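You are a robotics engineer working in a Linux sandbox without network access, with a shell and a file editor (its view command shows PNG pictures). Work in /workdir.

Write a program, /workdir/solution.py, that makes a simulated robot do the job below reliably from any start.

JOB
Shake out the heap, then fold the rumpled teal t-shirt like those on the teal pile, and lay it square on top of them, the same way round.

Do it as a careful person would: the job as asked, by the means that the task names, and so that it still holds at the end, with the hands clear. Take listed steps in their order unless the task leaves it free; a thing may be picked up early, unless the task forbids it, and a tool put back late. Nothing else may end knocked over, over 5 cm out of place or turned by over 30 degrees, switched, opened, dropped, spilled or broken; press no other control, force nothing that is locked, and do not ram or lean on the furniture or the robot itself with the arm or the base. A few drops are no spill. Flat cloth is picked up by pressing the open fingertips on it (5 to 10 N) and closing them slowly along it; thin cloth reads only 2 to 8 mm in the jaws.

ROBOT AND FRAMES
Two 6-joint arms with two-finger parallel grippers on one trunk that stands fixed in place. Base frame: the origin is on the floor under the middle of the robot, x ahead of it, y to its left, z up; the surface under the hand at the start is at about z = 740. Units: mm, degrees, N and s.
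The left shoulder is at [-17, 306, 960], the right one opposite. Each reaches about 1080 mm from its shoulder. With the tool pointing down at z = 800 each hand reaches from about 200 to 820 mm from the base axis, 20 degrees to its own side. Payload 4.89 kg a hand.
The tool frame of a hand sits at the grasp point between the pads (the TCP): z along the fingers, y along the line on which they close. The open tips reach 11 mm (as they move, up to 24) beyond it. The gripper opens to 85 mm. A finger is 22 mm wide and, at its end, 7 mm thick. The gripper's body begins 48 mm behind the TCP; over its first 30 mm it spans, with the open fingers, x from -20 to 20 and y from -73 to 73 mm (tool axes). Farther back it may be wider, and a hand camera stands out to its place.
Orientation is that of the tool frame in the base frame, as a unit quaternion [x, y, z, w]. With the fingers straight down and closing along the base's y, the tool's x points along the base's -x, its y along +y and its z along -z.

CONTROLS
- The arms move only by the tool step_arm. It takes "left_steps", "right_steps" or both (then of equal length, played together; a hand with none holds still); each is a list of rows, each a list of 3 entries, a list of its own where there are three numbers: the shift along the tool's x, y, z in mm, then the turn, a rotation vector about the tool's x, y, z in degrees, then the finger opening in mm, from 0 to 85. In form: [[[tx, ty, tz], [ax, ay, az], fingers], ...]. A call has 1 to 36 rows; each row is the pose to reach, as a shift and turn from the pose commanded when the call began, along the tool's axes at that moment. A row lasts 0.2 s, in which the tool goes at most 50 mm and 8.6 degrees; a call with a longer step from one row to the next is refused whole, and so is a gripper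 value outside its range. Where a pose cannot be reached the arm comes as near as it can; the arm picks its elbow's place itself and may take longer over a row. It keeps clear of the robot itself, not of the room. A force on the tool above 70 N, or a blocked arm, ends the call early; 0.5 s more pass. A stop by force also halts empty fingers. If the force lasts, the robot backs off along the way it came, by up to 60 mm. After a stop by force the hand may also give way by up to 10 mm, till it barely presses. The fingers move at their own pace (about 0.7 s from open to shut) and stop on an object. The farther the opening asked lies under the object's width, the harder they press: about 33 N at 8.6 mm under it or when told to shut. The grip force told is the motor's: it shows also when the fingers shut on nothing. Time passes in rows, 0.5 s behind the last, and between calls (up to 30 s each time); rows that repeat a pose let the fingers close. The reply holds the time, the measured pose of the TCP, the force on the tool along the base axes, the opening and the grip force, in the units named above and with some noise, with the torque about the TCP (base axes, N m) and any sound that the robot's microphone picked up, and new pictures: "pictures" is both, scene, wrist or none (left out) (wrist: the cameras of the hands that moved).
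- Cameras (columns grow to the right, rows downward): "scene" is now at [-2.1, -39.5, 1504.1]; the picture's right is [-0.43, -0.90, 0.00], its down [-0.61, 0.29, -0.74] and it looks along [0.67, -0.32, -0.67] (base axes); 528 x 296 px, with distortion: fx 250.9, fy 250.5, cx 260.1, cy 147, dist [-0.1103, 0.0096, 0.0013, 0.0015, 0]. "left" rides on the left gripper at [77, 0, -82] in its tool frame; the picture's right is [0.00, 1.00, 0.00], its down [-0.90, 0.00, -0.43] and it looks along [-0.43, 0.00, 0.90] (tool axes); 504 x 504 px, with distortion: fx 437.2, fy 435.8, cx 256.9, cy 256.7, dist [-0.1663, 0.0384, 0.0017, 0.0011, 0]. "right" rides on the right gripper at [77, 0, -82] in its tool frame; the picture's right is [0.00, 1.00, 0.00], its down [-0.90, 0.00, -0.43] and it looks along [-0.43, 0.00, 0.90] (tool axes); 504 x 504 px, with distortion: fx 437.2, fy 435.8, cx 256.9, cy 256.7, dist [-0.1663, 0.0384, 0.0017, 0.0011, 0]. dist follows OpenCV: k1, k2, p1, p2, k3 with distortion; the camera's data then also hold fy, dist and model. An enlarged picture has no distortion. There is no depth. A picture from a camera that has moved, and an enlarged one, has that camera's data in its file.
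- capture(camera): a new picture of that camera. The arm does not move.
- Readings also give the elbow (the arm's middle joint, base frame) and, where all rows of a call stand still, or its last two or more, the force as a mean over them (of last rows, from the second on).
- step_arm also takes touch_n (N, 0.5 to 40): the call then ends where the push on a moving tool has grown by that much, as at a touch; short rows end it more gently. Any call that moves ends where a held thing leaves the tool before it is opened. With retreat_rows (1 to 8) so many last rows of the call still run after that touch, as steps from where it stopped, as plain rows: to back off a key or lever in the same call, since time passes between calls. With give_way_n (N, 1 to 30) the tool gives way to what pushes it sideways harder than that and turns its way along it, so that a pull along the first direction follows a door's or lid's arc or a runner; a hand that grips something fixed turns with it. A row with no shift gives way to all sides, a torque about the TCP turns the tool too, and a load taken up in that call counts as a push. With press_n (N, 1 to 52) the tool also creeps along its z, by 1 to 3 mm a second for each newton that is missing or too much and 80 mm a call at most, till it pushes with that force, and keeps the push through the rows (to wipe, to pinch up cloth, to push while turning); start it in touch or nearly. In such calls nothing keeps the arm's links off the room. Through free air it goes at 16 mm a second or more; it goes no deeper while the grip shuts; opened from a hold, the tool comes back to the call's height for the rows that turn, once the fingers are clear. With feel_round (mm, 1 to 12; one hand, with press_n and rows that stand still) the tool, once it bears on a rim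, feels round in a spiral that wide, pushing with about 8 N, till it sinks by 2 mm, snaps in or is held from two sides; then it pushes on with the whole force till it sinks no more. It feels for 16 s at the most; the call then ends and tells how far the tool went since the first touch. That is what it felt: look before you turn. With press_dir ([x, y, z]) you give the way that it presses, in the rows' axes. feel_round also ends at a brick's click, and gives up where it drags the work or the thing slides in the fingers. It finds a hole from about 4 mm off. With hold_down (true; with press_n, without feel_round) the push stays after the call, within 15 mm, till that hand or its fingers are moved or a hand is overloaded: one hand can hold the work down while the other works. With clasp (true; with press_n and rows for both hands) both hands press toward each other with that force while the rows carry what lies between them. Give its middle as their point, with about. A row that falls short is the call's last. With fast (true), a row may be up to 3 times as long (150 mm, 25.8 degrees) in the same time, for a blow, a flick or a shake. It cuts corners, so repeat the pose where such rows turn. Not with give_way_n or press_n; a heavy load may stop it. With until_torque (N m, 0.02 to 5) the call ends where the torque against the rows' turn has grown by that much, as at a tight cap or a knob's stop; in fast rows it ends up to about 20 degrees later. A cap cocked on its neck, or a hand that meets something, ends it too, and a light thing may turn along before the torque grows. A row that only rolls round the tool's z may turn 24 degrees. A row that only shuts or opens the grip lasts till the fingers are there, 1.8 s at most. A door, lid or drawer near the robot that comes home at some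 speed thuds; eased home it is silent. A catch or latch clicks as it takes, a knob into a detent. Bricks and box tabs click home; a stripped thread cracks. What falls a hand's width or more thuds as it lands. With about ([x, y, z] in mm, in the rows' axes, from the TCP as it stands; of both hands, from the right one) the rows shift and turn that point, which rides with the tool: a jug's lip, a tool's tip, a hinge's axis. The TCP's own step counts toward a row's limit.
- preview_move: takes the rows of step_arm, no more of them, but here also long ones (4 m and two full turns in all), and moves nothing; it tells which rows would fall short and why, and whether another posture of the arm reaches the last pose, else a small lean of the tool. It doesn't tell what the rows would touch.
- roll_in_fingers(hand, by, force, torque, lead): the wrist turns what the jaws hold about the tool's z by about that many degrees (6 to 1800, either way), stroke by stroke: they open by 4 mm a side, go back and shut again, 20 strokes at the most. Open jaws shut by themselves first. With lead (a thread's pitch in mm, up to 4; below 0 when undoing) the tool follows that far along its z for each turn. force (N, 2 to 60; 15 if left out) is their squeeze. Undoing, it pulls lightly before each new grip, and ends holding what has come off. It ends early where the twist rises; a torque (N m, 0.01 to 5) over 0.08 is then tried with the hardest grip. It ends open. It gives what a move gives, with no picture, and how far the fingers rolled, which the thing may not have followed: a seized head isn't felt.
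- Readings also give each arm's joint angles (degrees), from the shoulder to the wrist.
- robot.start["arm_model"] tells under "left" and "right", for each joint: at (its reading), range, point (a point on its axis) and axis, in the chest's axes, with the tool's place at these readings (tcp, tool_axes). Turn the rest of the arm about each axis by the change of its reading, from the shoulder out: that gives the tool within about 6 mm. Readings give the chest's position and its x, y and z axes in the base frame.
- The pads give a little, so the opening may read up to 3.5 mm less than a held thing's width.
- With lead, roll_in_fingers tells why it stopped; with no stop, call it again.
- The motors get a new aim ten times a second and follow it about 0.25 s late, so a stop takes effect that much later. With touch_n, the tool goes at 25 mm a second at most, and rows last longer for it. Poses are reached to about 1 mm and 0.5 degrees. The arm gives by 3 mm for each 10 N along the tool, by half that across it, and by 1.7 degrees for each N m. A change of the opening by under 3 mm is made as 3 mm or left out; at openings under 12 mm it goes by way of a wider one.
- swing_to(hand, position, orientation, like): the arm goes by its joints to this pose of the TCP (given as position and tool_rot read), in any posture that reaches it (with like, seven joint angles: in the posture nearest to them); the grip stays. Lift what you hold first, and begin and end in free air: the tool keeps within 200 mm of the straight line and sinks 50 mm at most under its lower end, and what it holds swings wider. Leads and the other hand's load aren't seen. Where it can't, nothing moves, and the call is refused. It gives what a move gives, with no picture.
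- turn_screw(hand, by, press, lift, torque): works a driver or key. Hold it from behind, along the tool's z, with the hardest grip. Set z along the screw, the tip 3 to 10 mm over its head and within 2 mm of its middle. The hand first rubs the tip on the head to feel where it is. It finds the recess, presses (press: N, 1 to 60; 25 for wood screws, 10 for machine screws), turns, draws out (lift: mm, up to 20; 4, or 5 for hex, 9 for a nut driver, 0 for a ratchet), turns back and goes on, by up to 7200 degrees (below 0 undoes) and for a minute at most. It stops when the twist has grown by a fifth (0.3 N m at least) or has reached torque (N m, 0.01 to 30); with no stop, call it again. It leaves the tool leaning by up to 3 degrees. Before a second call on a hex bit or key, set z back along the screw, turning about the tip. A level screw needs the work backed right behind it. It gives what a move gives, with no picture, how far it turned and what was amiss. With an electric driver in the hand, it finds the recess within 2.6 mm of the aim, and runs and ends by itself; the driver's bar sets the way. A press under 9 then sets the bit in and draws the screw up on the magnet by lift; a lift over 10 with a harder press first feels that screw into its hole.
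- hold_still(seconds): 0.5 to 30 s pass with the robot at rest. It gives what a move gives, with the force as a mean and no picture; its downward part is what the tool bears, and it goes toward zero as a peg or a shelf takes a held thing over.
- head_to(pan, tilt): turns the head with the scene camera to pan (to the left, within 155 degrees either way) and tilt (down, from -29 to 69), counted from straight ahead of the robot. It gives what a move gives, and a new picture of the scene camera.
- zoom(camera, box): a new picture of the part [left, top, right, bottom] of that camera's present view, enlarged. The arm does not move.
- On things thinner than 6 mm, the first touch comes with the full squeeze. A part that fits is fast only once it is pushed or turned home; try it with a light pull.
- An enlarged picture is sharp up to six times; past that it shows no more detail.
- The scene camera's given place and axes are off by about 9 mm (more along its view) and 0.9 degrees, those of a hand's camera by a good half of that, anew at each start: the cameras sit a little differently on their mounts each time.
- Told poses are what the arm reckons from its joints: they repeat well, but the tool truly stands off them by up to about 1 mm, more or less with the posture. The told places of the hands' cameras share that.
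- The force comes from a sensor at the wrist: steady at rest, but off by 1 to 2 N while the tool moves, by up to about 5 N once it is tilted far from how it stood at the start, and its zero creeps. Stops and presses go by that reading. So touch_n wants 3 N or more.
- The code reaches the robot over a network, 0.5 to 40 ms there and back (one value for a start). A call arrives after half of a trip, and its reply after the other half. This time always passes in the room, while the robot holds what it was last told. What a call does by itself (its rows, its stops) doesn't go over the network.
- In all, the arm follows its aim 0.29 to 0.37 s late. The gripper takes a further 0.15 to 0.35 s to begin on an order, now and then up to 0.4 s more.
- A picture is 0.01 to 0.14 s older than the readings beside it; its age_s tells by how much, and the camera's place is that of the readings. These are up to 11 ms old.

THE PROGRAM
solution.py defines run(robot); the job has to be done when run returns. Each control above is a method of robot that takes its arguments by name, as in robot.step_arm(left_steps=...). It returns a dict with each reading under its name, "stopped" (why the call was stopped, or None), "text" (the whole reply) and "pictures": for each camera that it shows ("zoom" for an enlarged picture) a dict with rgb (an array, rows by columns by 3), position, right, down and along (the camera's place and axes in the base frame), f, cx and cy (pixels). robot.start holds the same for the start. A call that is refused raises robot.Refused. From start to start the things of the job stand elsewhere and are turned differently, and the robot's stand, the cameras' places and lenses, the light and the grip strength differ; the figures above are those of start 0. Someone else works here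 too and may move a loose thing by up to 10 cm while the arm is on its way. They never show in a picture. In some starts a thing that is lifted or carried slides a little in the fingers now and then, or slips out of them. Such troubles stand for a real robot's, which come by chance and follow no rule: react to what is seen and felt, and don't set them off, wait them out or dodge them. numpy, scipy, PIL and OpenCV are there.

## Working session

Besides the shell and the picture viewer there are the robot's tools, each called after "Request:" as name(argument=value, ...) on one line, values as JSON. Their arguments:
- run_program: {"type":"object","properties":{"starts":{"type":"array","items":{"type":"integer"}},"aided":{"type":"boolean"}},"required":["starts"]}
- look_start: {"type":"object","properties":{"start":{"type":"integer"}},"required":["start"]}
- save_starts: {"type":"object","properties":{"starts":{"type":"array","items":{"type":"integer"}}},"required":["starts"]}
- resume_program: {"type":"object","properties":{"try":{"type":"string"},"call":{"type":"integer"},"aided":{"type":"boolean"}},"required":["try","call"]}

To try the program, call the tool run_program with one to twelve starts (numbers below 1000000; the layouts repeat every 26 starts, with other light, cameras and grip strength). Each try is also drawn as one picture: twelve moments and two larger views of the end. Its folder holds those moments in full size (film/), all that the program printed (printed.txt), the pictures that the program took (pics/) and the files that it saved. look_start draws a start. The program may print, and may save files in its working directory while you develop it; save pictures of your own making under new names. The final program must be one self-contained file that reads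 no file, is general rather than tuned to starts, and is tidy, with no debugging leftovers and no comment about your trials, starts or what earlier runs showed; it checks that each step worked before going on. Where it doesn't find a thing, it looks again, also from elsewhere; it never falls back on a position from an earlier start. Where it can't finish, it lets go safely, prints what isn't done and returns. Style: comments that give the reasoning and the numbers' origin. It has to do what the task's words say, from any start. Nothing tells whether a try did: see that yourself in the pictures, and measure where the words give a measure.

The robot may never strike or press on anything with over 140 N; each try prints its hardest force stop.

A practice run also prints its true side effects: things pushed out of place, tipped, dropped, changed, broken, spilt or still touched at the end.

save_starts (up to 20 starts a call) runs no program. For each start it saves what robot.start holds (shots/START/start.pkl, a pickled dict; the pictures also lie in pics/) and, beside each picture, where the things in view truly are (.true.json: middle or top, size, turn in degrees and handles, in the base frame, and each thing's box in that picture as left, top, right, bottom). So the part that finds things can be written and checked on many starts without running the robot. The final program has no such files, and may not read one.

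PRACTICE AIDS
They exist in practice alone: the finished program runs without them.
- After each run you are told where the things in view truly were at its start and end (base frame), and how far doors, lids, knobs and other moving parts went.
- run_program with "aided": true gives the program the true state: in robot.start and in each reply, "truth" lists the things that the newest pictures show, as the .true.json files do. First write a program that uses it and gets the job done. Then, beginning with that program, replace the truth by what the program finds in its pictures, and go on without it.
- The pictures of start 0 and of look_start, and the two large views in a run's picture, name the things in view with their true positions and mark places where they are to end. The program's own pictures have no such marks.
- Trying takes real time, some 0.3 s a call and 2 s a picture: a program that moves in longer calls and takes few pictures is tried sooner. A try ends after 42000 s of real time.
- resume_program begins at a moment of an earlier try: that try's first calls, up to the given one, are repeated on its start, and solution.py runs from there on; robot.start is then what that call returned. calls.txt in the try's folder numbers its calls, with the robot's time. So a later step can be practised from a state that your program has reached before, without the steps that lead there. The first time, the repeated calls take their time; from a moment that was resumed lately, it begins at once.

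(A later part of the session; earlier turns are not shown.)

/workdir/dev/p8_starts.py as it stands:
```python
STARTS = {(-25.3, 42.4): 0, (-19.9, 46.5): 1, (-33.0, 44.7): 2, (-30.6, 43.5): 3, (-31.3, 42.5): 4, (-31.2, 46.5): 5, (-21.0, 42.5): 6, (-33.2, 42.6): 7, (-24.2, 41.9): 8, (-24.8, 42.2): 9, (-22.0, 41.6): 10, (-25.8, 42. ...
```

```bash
        """The shirt about xy, each half seen from above by one hand."""
        self.arms.move(self.survey_poses(xy), look=True)
        shape = self.shirt_in([self.hand_camera(hand) for hand in HANDS], xy, z=z)
        debug_view(self, shape, xy)
        if shape is None or not shape.whole:
            raise Setback('the shirt is not where it was laid')
        return shape

    # ---- taking hold and letting go

    def pinch_pose(self, hand, xy, yaw, z=0.0, either_way=True):
        """The pose that sets both fingertips down at xy, leaning no more than the arm's reach asks."""
        yaws = [heading(hand, xy) + wrap(y - heading(hand, xy)) for y in ((yaw, yaw + 180) if either_way else (yaw,))]
        for tilt in range(0, 37, 4):
            for y in yaws:
                for lean in (tilt, -tilt):
                    # A leaning finger, 22 mm wide, stands on the edge that is nearer the wrist.
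                    pose = Pose([*(xy + np.clip(lean / 2, -5, 5) * unit(y)), self.table + z + 11 * np.sin(np.radians(tilt))],
                                y, lean * unit(y), PINCH_JAW)
                    if in_reach(hand, pose) and in_reach(hand, pose.raised(HOVER)):
                        return pose
        return None

    def corner_pose(self, hand, corner, yaw=None):
        xy = corner['place'] + PINCH_INSET * unit(corner['inward'])
        return self.pinch_pose(hand, xy, corner['inward'] if yaw is None else yaw)

    def take_corners(self, corners, yaws=None, cruise=0.0):
        """Pinches up a corner with each hand given; returns where the corners were at a close look."""
        yaws = yaws or {}
        poses = {hand: self.corner_pose(hand, corner, yaws.get(hand)) for hand, corner in corners.items()}
        if None in poses.values():
            raise Setback('a corner is out of reach')
        self.arms.move({hand: [pose.raised(max(cruise, HOVER)), pose.raised(HOVER)] for hand, pose in poses.items()}, look=True)
        corners = dict(corners)
        for hand, corner in corners.items():
            near = [c for s in shapes([self.hand_camera(hand)], around(corner['place'], 70), self.table + 3, self.pile_block(8), 400)
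                    for c in s.corners(150)
                    if np.linalg.norm(c['place'] - corner['place']) < 22 and abs(wrap(c['inward'] - corner['inward'])) < 50]
            if not near:
                note('no corner for', hand)
                continue
            found = min(near, key=lambda c: np.linalg.norm(c['place'] - corner['place']))
            note('corner', hand, corner['place'].round(), (found['place'] - corner['place']).round(1))
            corners[hand] = dict(corner, place=found['place'])
            poses[hand] = poses[hand].but(xy=poses[hand].tip[:2] + found['place'] - corner['place'])
        self.pinch(poses, 2)
        return corners

    def pinch(self, poses, thickness, jaw=PINCH_JAW):
        """Sets the open fingertips on cloth of that thickness, presses, and shuts them along it."""
        arms = self.arms
        arms.move({hand: [pose.but(jaw=jaw).raised(thickness + 14), pose.but(jaw=jaw).raised(thickness + 1)] for hand, pose in poses.items()})
        arms.play({hand: [arms.pose[hand]] * 3 + [arms.pose[hand].but(jaw=0)] for hand in poses}, press_n=PINCH_FORCE)
        state(self, 'pinched')
        self.check_hold(poses)

    def check_hold(self, hands):
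        for hand in hands:
            if self.arms.opening(hand) < 0.5:        # one ply reads 0.7 mm, empty jaws 0
                raise Setback('the %s hand holds no cloth' % hand)

    def let_go(self, hands, jaw=PINCH_JAW):
        """Opens, gives the fingers 0.8 s to do so, and lifts them out."""
        pose = self.arms.pose
        self.arms.move({hand: [pose[hand].but(jaw=jaw), pose[hand].but(jaw=jaw).raised(15), pose[hand].but(jaw=jaw).raised(60)] for hand in hands})

    # ---- shaking out

    def look_at_heap(self):
        self.stand_clear()
        found = self.scene_shapes(self.table + 25, self.pile_block(25))
        if not found:
            raise Setback('the shirt is not in sight')
        xy = found[0].middle
        self.arms.move({'right': self.over(xy, 0, 105, self.table + 345), 'left': Pose([480, 60, 950], -55, jaw=PINCH_JAW)}, look=True)
        shape = self.shirt_in([self.hand_camera('right')], xy)
        debug_view(self, shape, xy)
        if shape is None:
            raise Setback('the shirt is not where the head saw it')
        return shape

    def choose_corners(self, shape):
        """Two sharp corners on opposite sides: cuffs or hem corners rather than the round ends of folds."""
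        best = None
        corners = shape.corners()
        for a in corners:
            for b in corners:
                gap = a['place'] - b['place']
                if gap[1] < 0 or np.linalg.norm(gap) < 130:
                    continue
                worth = (np.linalg.norm(gap) + abs(wrap(a['inward'] - b['inward'])) / 2
                         - 4 * sum(max(0, c['tip'] - 124) for c in (a, b)))
                if best is None or worth > best[0]:
                    best = worth, {'left': a, 'right': b}
        if best is None:
            raise Setback('no two corners show')
        return best[1]

    def pair(self, x, z, span, lane=None):
        """Both hands upright and span apart across the lane, cameras outward."""
        lane = self.lane if lane is None else lane
        return {hand: Pose([x, lane + SIDE[hand] * span / 2, self.table + z], -90 * SIDE[hand]) for hand in HANDS}

    def follow(self, stages, **options):
        self.arms.move({hand: [stage[hand] for stage in stages] for hand in stages[0]}, **options)
        self.check_hold(stages[0])

    def shake_out(self, shape):
        arms = self.arms
        self.take_corners(self.choose_corners(shape), cruise=130)
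        span = np.linalg.norm(arms.pose['left'].tip - arms.pose['right'].tip)
        rise = {hand: arms.pose[hand].but(xy=arms.pose[hand].tip[:2] + [-30, 70], z=self.table + 130) for hand in HANDS}
        lane = 145.0
        self.follow([rise, self.pair(560, 440, V.get('span0', 440), lane)])
        self.follow([self.pair(560, 440, 560, lane)], stride=10, touch_n=3)
        span = arms.pose['left'].tip[1] - arms.pose['right'].tip[1] - 14
        state(self, 'taut')
        beats = [self.pair(560 + dx, 440 + dz, span, lane) for dx, dz in ((0, 0), (-55, 35), (45, -35), (-55, 35), (45, -35), (0, 0), (0, 0))]
        arms.play({hand: [beat[hand] for beat in beats] for hand in HANDS}, fast=True)
        self.follow([self.pair(x, z, span, lane) for x, z in ((390, 400), (410, 320), (700, 40), (740, 8))])
        self.let_go(HANDS)
        return self.survey(np.array([590, lane]))

    def lay_out(self, hem):
        arms = self.arms
        corners = dict(zip(HANDS, sorted(hem, key=lambda c: -c['place'][1])))
        self.take_corners(corners)
        span = SHIRT_WIDTH - np.sqrt(2) * PINCH_INSET + V.get('hemspan', 0)
        yaw = V.get('hemyaw', 45)
        def pair(x, z):
            return {hand: pose.but(yaw=-yaw * SIDE[hand]) for hand, pose in self.pair(x, z, span).items()}
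        self.follow([pair(390, 470)])
        debug_scene(self)
        path = V.get('hempath', ((290, 470), (300, 420), (690, 50), (750, 12), (HEM_LINE - 9, 5)))
        self.follow([pair(x, z) for x, z in path])
        self.let_go(HANDS)
        return self.survey(np.array([HEM_LINE - SHIRT_LENGTH / 2, self.lane]))

    # ---- folding

    def turn_over(self, targets, rise, lay_at, leans=None):
        """Carries what the hands hold in an arc to the targets and lets go there.

        The arc is lower than a half circle about the crease, so it does not drag what lies still.
        """
        start = dict(self.arms.pose)
        stages = []
        for angle in np.radians(np.linspace(0, 180, 9)[1:]):
            part = (1 - np.cos(angle)) / 2
            stage = {}
            for hand, xy in targets.items():
                end = start[hand].but(xy=xy, z=self.table + lay_at[hand], lean=None if leans is None else leans[hand])
                half = np.linalg.norm(xy - start[hand].tip[:2]) / 2
                stage[hand] = start[hand].toward(end, part).raised(rise * half * np.sin(angle))
            stages.append(stage)
        self.follow(stages, stride=35)
        state(self, 'turned')
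        self.let_go(targets)

    def fold_side(self, frame, hem, cuff, crease):
        """Folds the side with these two corners in about the line w = crease."""
        # The arm on that side takes the near corner; the other reaches across for the far one.
        near = 'left' if hem['place'][1] > frame.origin[1] else 'right'
        far = 'right' if near == 'left' else 'left'
        inward = -90.0 * SIDE[near]
        cuff = dict(cuff, inward=inward + np.clip(wrap(cuff['inward'] - inward), -25, 25))
        self.take_corners({near: cuff, far: hem}, {far: hem['inward'] + 180, near: V.get('cuffyaw', 90) / 90 * cuff['inward']})
        targets = {}
        for hand in HANDS:
            s, w = frame.of(self.arms.pose[hand].tip[:2])
            targets[hand] = frame.at(s, 2 * crease - w)
        leans = {far: self.arms.pose[far].lean, near: [0, SIDE[near] * V.get('cufflean', 0)]}
        self.turn_over(targets, V.get('rise', 0.8), {far: 10, near: 14}, leans)

    def fold_sides(self, spread):
        frame, half = spread.frame, self.pile.width / 2 + V.get('dw', -6)
        middle = frame.at(spread.length / 2, 0)
        self.fold_side(frame, spread.hem[1], spread.cuff[1], half)
        shape = self.survey(middle)
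        p = frame.of(shape.outline)
        edge = line_fit(p[(p[:, 0] > 30) & (p[:, 0] < spread.length - 50) & (p[:, 1] > 30)])
        hem = min(shape.corners(140), key=lambda c: np.linalg.norm(c['place'] - spread.hem[-1]['place']))
        cuff = outermost(shape, frame, -1)
        note('first fold: wanted', half, 'got', np.polyval(edge, [0, 200, 400]), 'max', p[:, 1].max(), 'other side moved', frame.of(hem['place']) - frame.of(spread.hem[-1]['place']), frame.of(cuff['place']) - frame.of(spread.cuff[-1]['place']))
        self.fold_side(frame, hem, cuff, -half)
        strip = Oblong(self.survey(middle, 6), frame.along)
        note('strip', strip, frame.of(strip.frame.origin))
        return strip

    def take_edge(self, oblong, sign, spread, inset, thickness, jaw, yaw=90, hands=HANDS):
        """Pinches the end of an oblong (+1: the collar end) with both hands, spread mm to either side."""
        frame = oblong.frame
        turn = wrap(2 * bearing(frame.along)) / 2
        poses = {}
        for hand in hands:
            w = SIDE[hand] * spread * np.sign(frame.across[1])
            xy = frame.at(oblong.end(sign, w) - sign * inset, w)
            poses[hand] = Pose([*xy, self.table], turn - yaw * SIDE[hand], jaw=jaw)
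        self.arms.move({hand: pose.raised(HOVER) for hand, pose in poses.items()}, look=True)
        self.pinch(poses, thickness, jaw)

    def fold_half(self, strip):
        frame, sign = strip.frame, V.get('half', -1)
        self.take_edge(strip, sign, 64, V.get('hinset', 22), 5, V.get('hjaw', 30))
        crease = strip.length / 2 - self.pile.length + V.get('dl', 0)
        targets = {}
        for hand in HANDS:
            s, w = frame.of(self.arms.pose[hand].tip[:2])
            targets[hand] = frame.at(2 * crease - s, w)
        self.turn_over(targets, V.get('rise2', 0.8), {hand: 20 for hand in HANDS})
        packet = Oblong(self.survey(frame.at(crease - sign * 110, 0), 10), -sign * frame.along)
        note('packet', packet, 'fold edge wanted', crease, 'got', frame.of(packet.frame.at(packet.end(-1, 0), 0)))
        return packet

    def put_on_pile(self, packet):
        arms, pile = self.arms, self.pile
        mode, spread, inset = V.get('mode', 'fold'), V.get('spread', 62), V.get('inset', 15)
        hands = V.get('hands', HANDS)
        sign = -1 if mode == 'fold' else 1
        yaw = V.get('pyaw', 90)
        self.take_edge(packet, sign, spread, inset, V.get('pthick', 12), V.get('pjaw', 36), yaw, hands)
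        start = dict(arms.pose)
        length = pile.length - V.get('plen', 10) if mode != 'strip' else 400
        turn = bearing(pile.frame.along)

        def at(s, h, pitch=0):
            return {hand: Pose([*pile.frame.at(s, SIDE[hand] * spread), self.pile_top + h], turn - yaw * SIDE[hand], -pitch * pile.frame.along) for hand in hands}

        lift = {hand: start[hand].but(xy=start[hand].tip[:2] + sign * packet.frame.along * -60, z=self.table + length + 25) for hand in hands}
        if len(hands) == 1:
            arms.move({'right': Pose([430, -680, 1050], 60, jaw=PINCH_JAW)})
        self.follow([lift])
        state(self, 'lifted'); debug_scene(self)
        far = pile.length / 2
        pitch = V.get('pitch', 20)
        if mode == 'fold':
            self.follow([at(far + 35, length + 15)])
            debug_scene(self)
            stages = [at(far + 35, length - 25)]
            for a in (75, 60, 45, 30, 15):
                r = length - 25 * a / 75
                stages.append(at(far - r * np.cos(np.radians(a)), r * np.sin(np.radians(a)), pitch * min(1, (90 - a) / 50)))
            stages.append(at(far - length, V.get('ph', 12), pitch))
        elif mode == 'collar':
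            self.follow([at(-far - 15, length + 25, 10)])
            debug_scene(self)
            stages = [at(-far - 15, length - 20, 10)]
            for a in (75, 60, 45, 30, 15):
                r = length - 20 * a / 75
                stages.append(at(-far + r * np.cos(np.radians(a)), r * np.sin(np.radians(a))))
            stages.append(at(far - 18 - inset, V.get('ph', 12)))
        else:
            self.follow([at(far + 10, length + 10)])
            debug_scene(self)
            stages = [at(far + 10, length - 40), at(-far + 10, 190, 10), at(-far + 60, 150, 10), at(20, 90), at(far - 18 - inset, 14)]
        self.follow(stages, stride=35)
        state(self, 'laid'); debug_scene(self)
        self.let_go(hands)
        arms.move({'left': Pose([450, 50, 1000], -60, jaw=PINCH_JAW), 'right': self.over(pile.frame.origin, 90, 115, self.pile_top + 300)}, look=True)
        state(self, 'end'); debug_scene(self)
        found = shapes([self.hand_camera('right')], around(pile.frame.origin, 220), self.pile_top)
        debug_view(self, found[0], pile.frame.origin, ['right'], self.pile_top + 10)
        note('stack', Oblong(found[0], pile.frame.along))

    def do(self):
        self.get_ready()
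        self.find_pile()
        shape = self.shake_out(self.look_at_heap())
        for attempt in range(2):
            state(self, 'laid')
            hem = find_hem(shape)
            if not hem:
                raise Setback('no hem')
            shape = self.lay_out(hem)
            state(self, 'laid out')
            hem = find_hem(shape)
            if not hem:
                raise Setback('no hem')
            spread = Spread(shape, hem)
            note('spread', spread)
            break
        strip = self.fold_sides(spread)
        state(self, 'strip')
        packet = strip if V.get('mode') == 'strip' else self.fold_half(strip)
        state(self, 'packet')
        self.put_on_pile(packet)
E
cat > dev/p9_debug.py <<'E'


import time, pickle, traceback
T0 = time.time()
V = {}
LOG = []
np.set_printoptions(precision=1, suppress=True, linewidth=200)
def note(*a):
    print(*[round(float(x), 1) if isinstance(x, (float, np.floating)) else x for x in a])
def truth_of(r):
    for t in r.get('truth', []):
        if t['name'] == 'teal t-shirt': return t
def state(job, tag):
    r = job.arms.reply
    print('[%s] real %d t %.0f' % (tag, time.time() - T0, r['t']), *['%s z%.1f F%.1f o%.1f g%.0f' % (h[0].upper(), r[h + '_position'][2], r[h + '_ft_force'][2], r[h + '_opening'], r[h + '_grasp_force']) for h in HANDS])
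    t = truth_of(r)
    if t and tag in ('laid out', 'strip', 'packet', 'end'): print('    truth', {k: (np.array(v, int).tolist() if k in ('own_corners', 'corners', 'neck', 'centre') else v) for k, v in t.items() if k not in ('name', 'box')})
NV = [0]
def debug_view(job, shape, xy, hands=None, z=None):
    NV[0] += 1
    cams = [job.hand_camera(h) for h in (hands or HANDS) if h in job.arms.reply['pictures']]
    xs = np.arange(xy[0] + 270, xy[0] - 270, -1.); ys = np.arange(xy[1] + 290, xy[1] - 290, -1.)
    Y, X = np.meshgrid(ys, xs); G = np.dstack([X, Y, np.full_like(X, z or job.table + 3)])
    im = np.zeros(G.shape, np.uint8); best = np.zeros(X.shape)
    for c in cams:
        u, v = c.pixels(G); st = 1 / np.linalg.norm(G - c.place, axis=2)
        use = (u > 0) & (u < 503) & (v > 0) & (v < c.rows) & (st > best)
        im[use] = cv2.remap(c.rgb, u, v, cv2.INTER_LINEAR)[use]; best[use] = st[use]
    im = cv2.convertScaleAbs(im[:, :, ::-1], alpha=1.4)
    if shape is not None:
        for p in shape.outline[::4]:
            cv2.circle(im, (int(round(ys[0] - p[1])), int(round(xs[0] - p[0]))), 0, (0, 255, 255))
        pickle.dump((shape.outline, shape.print, shape.whole), open('shape%02d.pkl' % NV[0], 'wb'))
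    cv2.imwrite('top%02d.png' % NV[0], im)
def debug_scene(job):
    NV[0] += 1
    p = np.mean([job.arms.pose[h].tip for h in V.get('hands', HANDS)], axis=0); p[2] = max(800, p[2] - 130)
    c = Camera(dict(position=[-4, 0, 1492], right=[0, -1, 0], down=[-.766, 0, -.643], along=[.643, 0, -.766], f=251, cx=260, cy=147, rgb=np.zeros((296, 528, 3)), dist=[-.11, .01, 0, 0, 0]))
    u, v = [float(x) for x in c.pixels(p)]
    u = np.clip(u, 110, 418); v = np.clip(v, 62, 234)
    r = job.robot.zoom(camera='scene', box=[int(u - 110), int(v - 62), int(u + 110), int(v + 62)])
    cv2.imwrite('side%02d.png' % NV[0], r['pictures']['zoom']['rgb'][:, :, ::-1])
def start_no(robot):
    return STARTS.get(tuple(robot.start['head pan, tilt']))
def run(robot):
    k = start_no(robot); V.update(VARIANTS.get(k, {})); print('start', k, V)
    job = Job(robot)
    try:
        job.do()
    except Exception:
        print(traceback.format_exc()[-700:]); state(job, 'end')
    for _ in range(40): print(' ' * 100)
E
grep '^STARTS' dev/base.py > dev/p8_starts.py
cat > dev/variants.py <<'E'
P2 = ((290, 470), (290, 360), (450, 150), (600, 60), (750, 12), (756, 5))
P3 = ((260, 470), (260, 425), (640, 60), (740, 15), (756, 5))
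VARIANTS = {
 0: dict(half=-1),
 1: dict(half=1, dl=-4, hinset=18),
 2: dict(half=-1, inset=5, pjaw=44, cufflean=30, hempath=P3),
 3: dict(half=1, dl=-4, hinset=18, inset=5, pjaw=44, cuffyaw=0, hempath=P3),
 6: dict(half=-1, pyaw=0, spread=80, inset=14, pjaw=40, cuffyaw=0, rise=0.95),
 8: dict(half=1, dl=-4, hinset=18, pyaw=0, spread=80, inset=14, pjaw=40, rise=0.65, hemyaw=90),
 9: dict(half=-1, hands=('left',), spread=0, pitch=0, pjaw=44, inset=12, hemyaw=90, hemspan=-10),
 10: dict(half=1, dl=-4, hinset=18, hands=('left',), spread=0, pitch=0, pjaw=44, inset=22, cufflean=30, hemspan=8),
 11: dict(half=1, dl=-4, hinset=18, mode='collar', inset=25, pjaw=50, plen=35, hempath=P2),
 13: dict(half=-1, mode='fold', inset=28, pjaw=44, dl=10, hempath=P3, rise=0.65),
 14: dict(mode='strip', inset=18, pjaw=30, pthick=5, spread=64, cuffyaw=0, rise=0.8),
 15: dict(half=1, dl=-4, hinset=18, mode='collar', inset=35, pjaw=44, plen=45, pyaw=0, spread=80, hempath=P3, hemspan=8),
}
E
cat > dev/build.sh <<'E'
cd /workdir; cat dev/p1_vision.py dev/p2_motion.py dev/p3_job.py dev/p8_starts.py dev/variants.py dev/p9_debug.py > ${1:-solution.py}
E
cat > dev/mock.py <<'E'
"""Kinematic stand-in for the robot with a scripted flat shirt: only to catch coding errors."""
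import sys,os,pickle,json,numpy as np,cv2,importlib.util
from scipy.spatial.transform import Rotation as Rot
sp=importlib.util.spec_from_file_location('sol',sys.argv[1]); S=importlib.util.module_from_spec(sp); sp.loader.exec_module(S)
class Refused(Exception): pass
half=[(0,160),(255,160),(250,205),(325,240),(385,130),(408,60),(428,50)]
FLAT=np.array(half+[(s,-w) for s,w in half[::-1]],float)
HEAP=np.array([(36,-123),(101,-70),(85,-50),(100,-20),(110,20),(90,55),(42,77),(-60,106),(-72,75),(-95,64),(-85,40),(-100,10),(-72,-30),(-55,-80),(-27,-98),(5,-92)],float)
class Robot:
    Refused=Refused
    def __init__(s,k):
        s.start=pickle.load(open(f'/workdir/shots/{k}/start.pkl','rb')); s.t=0; s.n=0
        T=json.load(open(f'/workdir/shots/{k}/pics/000_scene.true.json'))['things']
        s.pile=T[1]; c=np.array(T[0]['centre'][:2]); th=S.bearing(np.array(T[0]['neck'][:2])-c)+22
        s.poly=c+HEAP@Rot.from_euler('z',th,degrees=True).as_matrix()[:2,:2].T
        s.p={h:np.array(s.start[h+'_position']) for h in S.HANDS}; s.r={h:Rot.from_quat(s.start[h+'_tool_rot']) for h in S.HANDS}; s.j={h:85 for h in S.HANDS}
        s.stage=0
        s.fing={h:s.start['pictures'][h]['rgb'] for h in S.HANDS}
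    def render(s,c,hand=None):
        H,W=(504,504) if hand else (296,528)
        im=np.full((H,W,3),(135,130,132),np.uint8); cam=S.Camera(dict(c,rgb=im))
        def fill(P,z,col):
            P=np.concatenate([np.linspace(a,b,30) for a,b in zip(P,np.roll(P,-1,0))]); u,v=cam.pixels(np.c_[P,np.full(len(P),z)]); ok=u!=-9
            if ok.sum()>3: cv2.fillPoly(im,[(np.c_[u,v][ok]*16).astype(np.int32)],col,cv2.LINE_AA,4)
        if s.poly is not None: fill(s.poly,743,(40,105,110))
        f=S.Frame(s.pile['centre'][:2],S.unit(s.pile['yaw']+90))
        fill(np.array([f.at(*q) for q in [(-114,-94),(88,-94),(114,-50),(114,50),(88,94),(-114,94)]]),788,(40,105,110))
        for q in ([(-62,-55),(-50,-55),(-50,55),(-62,55)],[(-20,-10),(40,-35),(40,35),(-20,10)]): fill(np.array([f.at(*x) for x in q]),788,(200,195,170))
        if hand:
            for x in ([(60,335),(88,335),(100,385),(50,503),(0,503),(0,420)],[(454,335),(426,335),(414,385),(464,503),(503,503),(503,420)]): cv2.fillPoly(im,[np.array(x)],(20,20,20))
        return dict(c,rgb=im)
    def hcam(s,h):
        r=s.r[h]; return s.render(dict(position=s.p[h]+r.apply([77,0,-82]),right=r.apply([0,1,0]),down=r.apply([-.903,0,-.43]),along=r.apply([-.43,0,.903]),f=437.2,fy=435.8,cx=256.9,cy=256.7,dist=[-.1663,.0384,.0017,.0011,0]),h)
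    def rep(s,pics={}):
        d=dict(t=s.t,stopped=None,text='',pictures=pics)
        for h in S.HANDS: d.update({h+'_position':s.p[h].tolist(),h+'_tool_rot':s.r[h].as_quat().tolist(),h+'_opening':max(2,s.j[h]),h+'_ft_force':[0,0,0],h+'_grasp_force':30})
        return d
    def head_to(s,pan,tilt): return s.rep()
    def hold_still(s,seconds): return s.rep()
    def preview_move(s,**k): return dict(text='every row is in reach',stopped=None)
    def capture(s,camera): return s.rep({camera:s.hcam(camera) if camera!='scene' else s.zoom('scene',[0,0,528,296])['pictures']['zoom']})
    def zoom(s,camera,box):
        k=528/(box[2]-box[0])*.95
        return s.rep({'zoom':s.render(dict(position=[-4,0,1492],right=[0,-1,0],down=[-.766,0,-.643],along=[.643,0,-.766],f=251*k,cx=264+(260-(box[0]+box[2])/2)*k,cy=148+(147-(box[1]+box[3])/2)*k))})
    def release(s):
        s.stage+=1; y=(s.p['left'][1]+s.p['right'][1])/2
        if s.stage==1: s.poly=np.array([(465,y+160),(465,y-160),(690,y-160),(700,y-205),(745,y-255),(750,y-160),(750,y+160),(745,y+255),(700,y+205),(690,y+160)])
        if s.stage==2: s.y=y; s.poly=np.c_[765-FLAT[:,0],y+FLAT[:,1]]
        if s.stage==3: s.poly[:,1]=np.maximum(s.poly[:,1],s.y-94)
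        if s.stage==4: s.poly[:,1]=np.minimum(s.poly[:,1],s.y+94)
        if s.stage==5: s.poly=np.array([(0,94),(0,-94),(225,-94),(225,94)])+[340 if s.p['left'][0]<550 else 565,s.y]
        if s.stage==6: s.poly=None
    def step_arm(s,pictures=None,fast=False,touch_n=None,press_n=None,**k):
        rel=False; st=None
        for h in S.HANDS:
            rows=k.get(h+'_steps')
            if not rows: continue
            assert len(rows)<=36; json.dumps(rows)
            if touch_n and len(rows)>3: rows=rows[:len(rows)*2//3]; st='force changed by as much as was asked'
            p0,r0=s.p[h],s.r[h]
            for t,a,j in rows:
                p,r=p0+r0.apply(t),r0*Rot.from_rotvec(a,degrees=True); m=3 if fast else 1
                assert np.linalg.norm(p-s.p[h])<=50*m and np.degrees((s.r[h].inv()*r).magnitude())<=8.6*m and 0<=j<=85,(h,np.linalg.norm(p-s.p[h]),np.degrees((s.r[h].inv()*r).magnitude()))
                rel|=s.j[h]==0 and j>0; s.p[h],s.r[h],s.j[h]=p,r,j
                z=r.apply([0,0,1]); lean=np.degrees(np.arccos(np.clip(-z[2],-1,1)))*S.unit(S.bearing(z)); P=S.Pose(p+24*z,0,lean)
                e=S.wrist_point(h,P)
                if np.linalg.norm(e-S.SHOULDER[h])>815 or e[1]>528: print('   MOCK reach/wall',h,p.round(),np.linalg.norm(e-S.SHOULDER[h]).round(),e.round())
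            n=len(rows)
        s.t+=.2*n+.5
        if rel: s.release()
        r=s.rep({h:s.hcam(h) for h in S.HANDS if pictures and k.get(h+'_steps')}); r['stopped']=st
        return r
os.makedirs('/tmp/mock',exist_ok=True); os.chdir('/tmp/mock')
for k in sys.argv[2:]:
    getattr(S,'V',{}).clear(); getattr(S,'NV',[0])[0]=0; S.run(Robot(int(k)))
E
sh dev/build.sh; time python3 dev/mock.py solution.py 0 | grep -v '^ *$' | cut -c1-220
```

```text
start 0 {'half': -1}
calibrate 4 2.6 [   0.     1.5    4.9    0.1    0.     0.    -0.1    1.8    4.9    0.3    0.     0.   387.4 -271.7  789.6]
pile 188 x 229 mm at (402, -271), turned 5.6, taper 5, overhang 1, fill 0.96 789.6 print [-8.7  0.1] [-63.5 -51.8  39.6  51.4]
corner left [ 693. -278.] [ 0.5 -1.7]
corner right [ 788. -503.] [-0.   0.6]
[pinched] real 0 t 25 L z768.8 F0.0 o2.0 g30 R z767.0 F0.0 o2.0 g30
[taut] real 0 t 31 L z1204.0 F0.0 o2.0 g30 R z1204.0 F0.0 o2.0 g30
[laid] real 0 t 40 L z1089.0 F0.0 o24.0 g30 R z1089.0 F0.0 o24.0 g30
corner left [467. 302.] [0.5 0.4]
corner right [467. -13.] [0.5 0.2]
[pinched] real 0 t 44 L z767.0 F0.0 o2.0 g30 R z767.0 F0.0 o2.0 g30
[laid out] real 0 t 55 L z1089.0 F0.0 o24.0 g30 R z1089.0 F0.0 o24.0 g30
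spread 317 x 423 mm, sleeves 78 and 78, collar 116 wide and -0 aside, area 1396, print 0
corner right [442. -97.] [-1.2  0.2]
corner left [762. -18.] [ 2.  -1.7]
[pinched] real 0 t 60 L z767.0 F0.0 o2.0 g30 R z767.0 F0.0 o2.0 g30
[turned] real 0 t 64 L z774.0 F0.0 o2.0 g30 R z778.0 F0.0 o2.0 g30
first fold: wanted 88.1 got [93.6 93.6 93.5] max 94.6 other side moved [-0.9  0.5] [ 0.5 -0.2]
corner left [443. 377.] [-1.4 -0. ]
corner right [763. 297.] [2.4 2.8]
[pinched] real 1 t 73 L z767.0 F0.0 o2.0 g30 R z769.3 F0.0 o2.0 g30
[turned] real 1 t 76 L z778.0 F0.0 o2.0 g30 R z772.6 F0.0 o2.0 g30
strip 189 x 422 mm at (551, 139), turned 180.0, taper -0, overhang 1, fill 0.97 [211.3   0.1]
[strip] real 1 t 80 L z1089.0 F0.0 o24.0 g30 R z1089.0 F0.0 o24.0 g30
[pinched] real 1 t 84 L z770.0 F0.0 o2.0 g30 R z770.0 F0.0 o2.0 g30
[turned] real 1 t 88 L z784.0 F0.0 o2.0 g30 R z784.0 F0.0 o2.0 g30
packet 191 x 220 mm at (453, 140), turned 180.0, taper -0, overhang 1, fill 1.00 fold edge wanted -18.3 got [-11.5  -0. ]
[packet] real 1 t 91 L z1089.0 F0.0 o24.0 g30 R z1089.0 F0.0 o24.0 g30
[pinched] real 1 t 96 L z777.0 F0.0 o2.0 g30 R z777.0 F0.0 o2.0 g30
[lifted] real 1 t 97 L z1008.3 F0.0 o2.0 g30 R z1008.3 F0.0 o2.0 g30
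[laid] real 1 t 103 L z824.1 F0.0 o2.0 g30 R z824.1 F0.0 o2.0 g30
[end] real 1 t 107 L z1024.0 F0.0 o24.0 g30 R z1113.6 F0.0 o24.0 g30
stack 186 x 226 mm at (401, -273), turned 5.0, taper -0, overhang 1, fill 0.97
real	0m2.267s
user	0m1.902s
sys	0m0.397s
```

```bash
cd /workdir; ls; ls dev runs; wc -l dev/*.py; cat dev/build.sh
```

```text
dev
pics
runs
shots
solution.py
start0
view
dev:
base.py
build.sh
e1.py
e2.py
e3.py
e4.py
e5.py
fing.py
mock.py
mont.py
p1_vision.py
p2_motion.py
p3_job.py
p8_starts.py
p9_debug.py
sheet.py
t1.py
variants.py
vis.py

runs:
002_start1
004_start0
005_start0
006_start0
006_start5
007_start0
007_start12
007_start21
007_start4
007_start5
007_start7
008_start0
  129 dev/base.py
   20 dev/e1.py
   21 dev/e2.py
   18 dev/e3.py
   57 dev/e4.py
   30 dev/e5.py
   29 dev/fing.py
   75 dev/mock.py
   17 dev/mont.py
  317 dev/p1_vision.py
  136 dev/p2_motion.py
  427 dev/p3_job.py
    1 dev/p8_starts.py
   52 dev/p9_debug.py
   10 dev/sheet.py
   24 dev/t1.py
   16 dev/variants.py
   28 dev/vis.py
 1407 total
cd /workdir; cat dev/p1_vision.py dev/p2_motion.py dev/p3_job.py dev/p8_starts.py dev/variants.py dev/p9_debug.py > ${1:-solution.py}
```

```bash
cd /workdir; cat dev/p1_vision.py
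```

```text
"""Shake out a rumpled t-shirt, fold it like those on the pile and lay it on top of them.

Plan
  1. Take the heap by two corners, pull it taut, shake it and lay it down: the hem comes free.
  2. Take the hem by its corners and lay the shirt out on its face, collar toward the robot.
  3. Fold both sides in to the width of the pile, then the hem up to the shoulders.
  4. Take the packet by its fold and draw it onto the pile, which turns the collar side up.
Each step begins with a look at what the last one left. Units: mm, degrees, N; base frame.
"""
import cv2
import numpy as np
from scipy.optimize import least_squares
from scipy.spatial.transform import Rotation as Rot

HANDS = ('left', 'right')
SIDE = {'left': 1, 'right': -1}          # sign of y on each hand's side
UP = np.array([0.0, 0.0, 1.0])

# The work place, measured in the scene camera's picture: a table in the corner of a room.
TABLE = 740.0
TABLE_AREA = (190, 890, -890, 590)       # x from, x to (back wall), y from, y to (left wall)

# The garment, measured lying flat.
SHIRT_WIDTH = 320.0
SHIRT_LENGTH = 428.0                     # hem to collar
ARMPIT = 255.0                           # from the hem
CUFF_SPAN = 480.0


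class Setback(Exception):
    """A step did not work; the shirt has to be looked at afresh."""


def unit(degrees):
    return np.array([np.cos(np.radians(degrees)), np.sin(np.radians(degrees))])


def bearing(v):
    return float(np.degrees(np.arctan2(v[1], v[0])))


def wrap(degrees):
    return (degrees + 180) % 360 - 180


def leftward(v):
    return np.array([-v[1], v[0]])


# ------------------------------------------------------------------------------------ seeing

class Camera:
    """One picture with its lens and its pose, corrected by the mount's error if that is known."""

    def __init__(self, pic, mount=None, clear_rows=None):
        self.rgb = pic['rgb']
        self.lens = np.array([[pic['f'], 0, pic['cx']], [0, pic.get('fy', pic['f']), pic['cy']], [0, 0, 1]])
        self.dist = np.array(pic.get('dist', [0] * 5), float)
        self.axes = np.array([pic['right'], pic['down'], pic['along']], float).T
        self.place = np.array(pic['position'], float)
        self.rows = clear_rows or len(self.rgb)      # below these, a hand camera sees its fingers
        if mount is not None:
            self.place = self.place + self.axes @ mount[:3]
            self.axes = self.axes @ Rot.from_rotvec(mount[3:], degrees=True).as_matrix()

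    def pixels(self, points):
        """Columns and rows of base points; off the picture for those behind or far aside."""
        q = (points - self.place) @ self.axes
        x, y = q[..., 0] / np.maximum(q[..., 2], 1), q[..., 1] / np.maximum(q[..., 2], 1)
        k1, k2, p1, p2, _ = self.dist
        r2 = x * x + y * y
        gain = 1 + k1 * r2 + k2 * r2 * r2
        u = self.lens[0, 2] + self.lens[0, 0] * (x * gain + 2 * p1 * x * y + p2 * (r2 + 2 * x * x))
        v = self.lens[1, 2] + self.lens[1, 1] * (y * gain + 2 * p2 * x * y + p1 * (r2 + 2 * y * y))
        return np.where(r2 < 2.5, u, -9).astype(np.float32), np.where(r2 < 2.5, v, -9).astype(np.float32)

    def slopes(self, pixels):
        """Right and down per unit of depth for these pixels, free of distortion."""
        return cv2.undistortPoints(np.asarray(pixels, float).reshape(-1, 1, 2), self.lens, self.dist)[:, 0]

    def behind(self, points, z):
        """Where the lines of sight through these points meet the level z."""
        d = points - self.place
        return (self.place + d * (z - self.place[2]) / d[..., 2:])[..., :2]


def tealness(rgb):
    """Green over red, which shade hardly changes: 0.3 to 0.45 on the cloth, about 0 on the table."""
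    rgb = rgb.astype(np.float32)
    return (rgb[..., 1] - rgb[..., 0]) / (rgb[..., 1] + rgb[..., 0] + 10)


TEAL = 0.14                              # under half way: the cloth pales at its rounded edges

# Innermost and topmost point of either open fingertip in a hand camera's axes, from the gripper's size.
FINGERTIPS = np.array([[-43.3, 36, 120.6], [-46, 21.2, 112.4], [43.3, 36, 120.6], [46, 21.2, 112.4]])
MOUNT_PLAY = np.array([3, 3, 5, 0.35, 0.35, 0.35])   # how far off a hand camera is said to sit
PIXEL = 0.0023                           # one pixel of a hand camera as a slope


def see_fingertips(pic):
    """The slopes at which the open fingertips show, and the rows above them; None if unclear."""
    cam = Camera(pic)
    rgb = cv2.GaussianBlur(cam.rgb, (0, 0), 0.8)
    light = rgb.max(axis=2)
    dark = (light < 0.5 * np.median(light[200:290])) & (tealness(rgb) < TEAL)
    dark[:290] = False                   # the tips show at about row 335, give or take 35
    labels = cv2.connectedComponents(cv2.morphologyEx(dark.astype(np.uint8), cv2.MORPH_OPEN, np.ones((5, 5))))[1]
    seen, top = [], len(rgb)
    for side, corner in ((-1, labels[440:, :60]), (1, labels[440:, -60:])):
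        if not corner.any():
            return None
        rows, cols = np.nonzero(labels == np.bincount(corner[corner > 0]).argmax())
        slopes = cam.slopes(np.c_[cols, rows])
        seen += [side * np.sort(side * slopes[:, 0])[7], np.sort(slopes[:, 1])[5]]
        top = min(top, rows.min())
    return np.array(seen), int(top) - 6


def mount_misfit(mount, seen):
    """How badly a mount error (shift, turn) explains the fingertips, and how unlikely it is."""
    q = (FINGERTIPS - mount[:3]) @ Rot.from_rotvec(mount[3:], degrees=True).as_matrix()
    expected = np.array([q[0, 0], q[1, 1], q[2, 0], q[3, 1]]) / q[:, 2]
    return np.r_[(expected - seen) / (1.5 * PIXEL), mount / MOUNT_PLAY]


class Shape:
    """A patch of teal seen from above: its outline (anticlockwise, a point each mm) and its print."""

    def __init__(self, outline, print_points, whole):
        self.outline = outline
        self.print = print_points        # one point for each square mm of the white print
        self.whole = whole               # False if it runs out of the pictures
        moments = cv2.moments(outline.astype(np.float32))
        self.area = moments['m00']
        self.middle = np.array([moments['m10'], moments['m01']]) / self.area

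    def bend(self, reach):
        """At each point: the inner angle between chords of that reach, and the way inward."""
        ahead = np.roll(self.outline, -reach, axis=0) - self.outline
        back = np.roll(self.outline, reach, axis=0) - self.outline
        start = np.degrees(np.arctan2(ahead[:, 1], ahead[:, 0]))
        inner = (np.degrees(np.arctan2(back[:, 1], back[:, 0])) - start) % 360
        return inner, wrap(start + inner / 2)

    def corners(self, widest=130):
        """Corners as dicts: index, place, way inward, angle, and angle at the very tip."""
        inner, inward = self.bend(22)
        tip, _ = self.bend(7)
        both = inner + tip
        best = np.min([np.roll(both, k) for k in range(-20, 21)], axis=0)
        return [dict(index=i, place=self.outline[i], inward=inward[i], angle=inner[i], tip=tip[i])
                for i in np.nonzero((both == best) & (inner < widest))[0]]


def top_view(cams, area, z, hide=None):
    """Maps of area = (x from, to, y from, to) at the level z, a pixel to the mm: tealness, red, seen.

    Each spot is read from the camera that looks down on it most steeply. hide lists the corners
    of something solid, the pile, whose picture is left out.
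    """
    xs, ys = np.arange(area[0], area[1], dtype=np.float32), np.arange(area[2], area[3], dtype=np.float32)
    grid = np.dstack([*np.meshgrid(xs, ys), np.full((len(ys), len(xs)), z, np.float32)])
    teal, red, steepest = np.zeros((3, len(ys), len(xs)), np.float32)
    for cam in cams:
        u, v = cam.pixels(grid)
        steep = (cam.place[2] - z) / np.linalg.norm(grid - cam.place, axis=2)
        use = (u > 1) & (u < cam.rgb.shape[1] - 2) & (v > 1) & (v < cam.rows - 2) & (steep > steepest)
        rgb = cv2.GaussianBlur(cv2.remap(cam.rgb, u, v, cv2.INTER_LINEAR, borderMode=cv2.BORDER_REPLICATE), (0, 0), 1)
        view = tealness(rgb)
        if hide is not None:
            cv2.fillConvexPoly(view, cv2.convexHull((cam.behind(hide, z) - [xs[0], ys[0]]).astype(np.int32)), 0)
        teal[use], red[use], steepest[use] = view[use], rgb[..., 0][use], steep[use]
    return teal, red, steepest > 0


def shapes(cams, area, z, hide=None, least=2500):
    """The teal patches in a top view that cover at least so many square mm, the largest first."""
    teal, light, seen = top_view(cams, area, z, hide)
    origin = np.array([area[0], area[2]], float)
    unseen = cv2.erode(seen.astype(np.uint8), np.ones((5, 5)), borderValue=0) == 0
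    mask = cv2.morphologyEx((teal > TEAL).astype(np.uint8), cv2.MORPH_OPEN, np.ones((3, 3)))
    mask = cv2.morphologyEx(mask, cv2.MORPH_CLOSE, np.ones((5, 5)))
    found = []
    for contour in cv2.findContours(mask, cv2.RETR_EXTERNAL, cv2.CHAIN_APPROX_NONE)[0]:
        if cv2.contourArea(contour) < least:
            continue
        inside = cv2.drawContours(np.zeros_like(mask), [contour], 0, 1, -1) > 0
        if np.median(teal[inside]) < 0.26:           # the robot's pale blue caps stay under this
            continue
        points = contour[:, 0].astype(float)
        if cv2.contourArea(contour, oriented=True) < 0:
            points = points[::-1]
        points = np.mean([np.roll(points, k, axis=0) for k in range(-2, 3)], axis=0)
        run = np.r_[0, np.cumsum(np.linalg.norm(np.diff(points, axis=0), axis=1))]
        outline = np.c_[[np.interp(np.arange(run[-1]), run, points[:, k]) for k in (0, 1)]].T + origin
        white = inside & (teal < TEAL) & (light > 2 * np.median(light[inside]))
        white &= cv2.erode(inside.astype(np.uint8), np.ones((7, 7))) > 0
        found.append(Shape(outline, np.argwhere(white)[:, ::-1] + origin, not (inside & unseen).any()))
    return sorted(found, key=lambda shape: -shape.area)


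def around(xy, half):
    """The part of the table within half a side of xy (a little more where cloth stands up before a wall)."""
    return (int(max(xy[0] - half, TABLE_AREA[0] - 20)), int(min(xy[0] + half, TABLE_AREA[1] + 40)),
            int(max(xy[1] - half, TABLE_AREA[2])), int(min(xy[1] + half, TABLE_AREA[3] + 20)))


class Frame:
    """Axes on the table that lie along a garment: (s, w) = toward the collar, to the left of that."""

    def __init__(self, origin, along):
        self.origin = np.asarray(origin, float)
        self.along = along / np.linalg.norm(along)
        self.across = leftward(self.along)

    def of(self, xy):
        return (np.asarray(xy) - self.origin) @ np.c_[self.along, self.across]

    def at(self, s, w):
        return self.origin + s * self.along + w * self.across


def line_fit(points):
    """Slope and offset of w over s, fitted once more without the worst fifth (puckers, stray corners)."""
    fit = np.polyfit(*points.T, 1)
    off = np.abs(np.polyval(fit, points[:, 0]) - points[:, 1])
    return np.polyfit(*points[off <= np.percentile(off, 80)].T, 1)


class Oblong:
    """A folded garment's outline as an oblong: a frame at its middle, its length and its width."""

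    def __init__(self, shape, along):
        frame = Frame(shape.middle, along)
        for _ in range(3):               # turn the frame till both long edges lie evenly about it
            p = frame.of(shape.outline)
            low, high = p[:, 0].min(), p[:, 0].max()
            flanks = p[(p[:, 0] > low + 25) & (p[:, 0] < high - 45)]     # the shoulders slope over 45 mm
            left, right = line_fit(flanks[flanks[:, 1] > 0]), line_fit(flanks[flanks[:, 1] < 0])
            slope, offset = (left + right) / 2
            frame = Frame(frame.at((low + high) / 2, offset), frame.along + slope * frame.across)
        p = frame.of(shape.outline)
        self.shape, self.frame = shape, frame
        self.length, self.width = np.ptp(p[:, 0]), left[1] - right[1]
        self.taper = (left[0] - right[0]) * self.length      # wider at the collar by so much
        self.overhang = np.abs(p[:, 1]).max() - self.width / 2
        self.fill = shape.area / (self.length * self.width)

    def end(self, sign, w):
        """s of the outline at the collar end (+1) or the other one (-1), at about w."""
        p = self.frame.of(self.shape.outline)
        p = p[sign * p[:, 0] > 0]
        return float(np.median(p[np.argsort(np.abs(p[:, 1] - w))[:20], 0]))

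    def __str__(self):
        return '%.0f x %.0f mm at (%.0f, %.0f), turned %.1f, taper %.0f, overhang %.0f, fill %.2f' % (
            self.width, self.length, *self.frame.origin, bearing(self.frame.along), self.taper, self.overhang, self.fill)


def find_hem(shape):
    """The two corners of the hem, in the outline's order, or None.

    The hem is the one straight edge of the body's width from which two straight sides run off at
    right angles; at the top the sleeves spoil that.
    """
    best, count = None, len(shape.outline)
    corners = shape.corners(135)
    for a in corners:
        for b in corners:
            chord = b['place'] - a['place']
            width, between = np.linalg.norm(chord), (b['index'] - a['index']) % count
            if not 0.82 * SHIRT_WIDTH < width < 1.1 * SHIRT_WIDTH or between > 1.25 * SHIRT_WIDTH:
                continue
            p = Frame(a['place'], chord).of(np.roll(shape.outline, -a['index'], axis=0))
            sides = p[-130], p[(between + 130) % count] - [width, 0]     # half way up to the armpits
            if min(side[1] for side in sides) < 95:
                continue
            flaw = np.abs(p[:between, 1]).max() + sum(abs(side[0]) for side in sides) / 4 + abs(width - SHIRT_WIDTH) / 3
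            if flaw < 55 and (best is None or flaw < best[0]):
                best = flaw, a, b
    return best and best[1:]


class Spread:
    """The shirt lying open: its frame from the middle of the hem, its measures and the corners to fold by."""

    def __init__(self, shape, hem):
        self.shape = shape
        start = (hem[0]['place'] + hem[1]['place']) / 2
        frame = Frame(start, leftward(hem[1]['place'] - hem[0]['place']))
        p = frame.of(shape.outline)
        self.length = p[:, 0].max()
        # The collar stands 20 mm proud of the shoulders; the axis runs through its middle.
        collar = p[p[:, 0] > self.length - 16, 1]
        self.collar_width = np.ptp(collar)
        self.skew = (collar.min() + collar.max()) / 2
        body = p[(p[:, 0] > 40) & (p[:, 0] < 0.8 * ARMPIT)]
        left, right = line_fit(body[body[:, 1] > 0]), line_fit(body[body[:, 1] < 0])
        self.width = np.polyval(left - right, ARMPIT / 2)
        foot = frame.at(0, (left + right)[1] / 2)
        self.frame = Frame(foot, frame.at(self.length, self.skew) - foot)
        self.hem = {1: hem[0], -1: hem[1]}
        self.cuff = {side: outermost(shape, self.frame, side) for side in (1, -1)}
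        self.sleeve = {side: side * self.frame.of(self.cuff[side]['place'])[1] - self.width / 2 for side in (1, -1)}

    def __str__(self):
        return '%.0f x %.0f mm, sleeves %.0f and %.0f, collar %.0f wide and %.0f aside, area %.0f, print %d' % (
            self.width, self.length, self.sleeve[1], self.sleeve[-1], self.collar_width, self.skew,
            self.shape.area / 100, len(self.shape.print))


def outermost(shape, frame, side):
    """The tip of the sleeve on that side, as a corner."""
    p = frame.of(shape.outline)
    i = np.argmax(np.where(p[:, 0] > ARMPIT + 25, side * p[:, 1], -np.inf))
    return dict(index=i, place=shape.outline[i], inward=shape.bend(22)[1][i])
```

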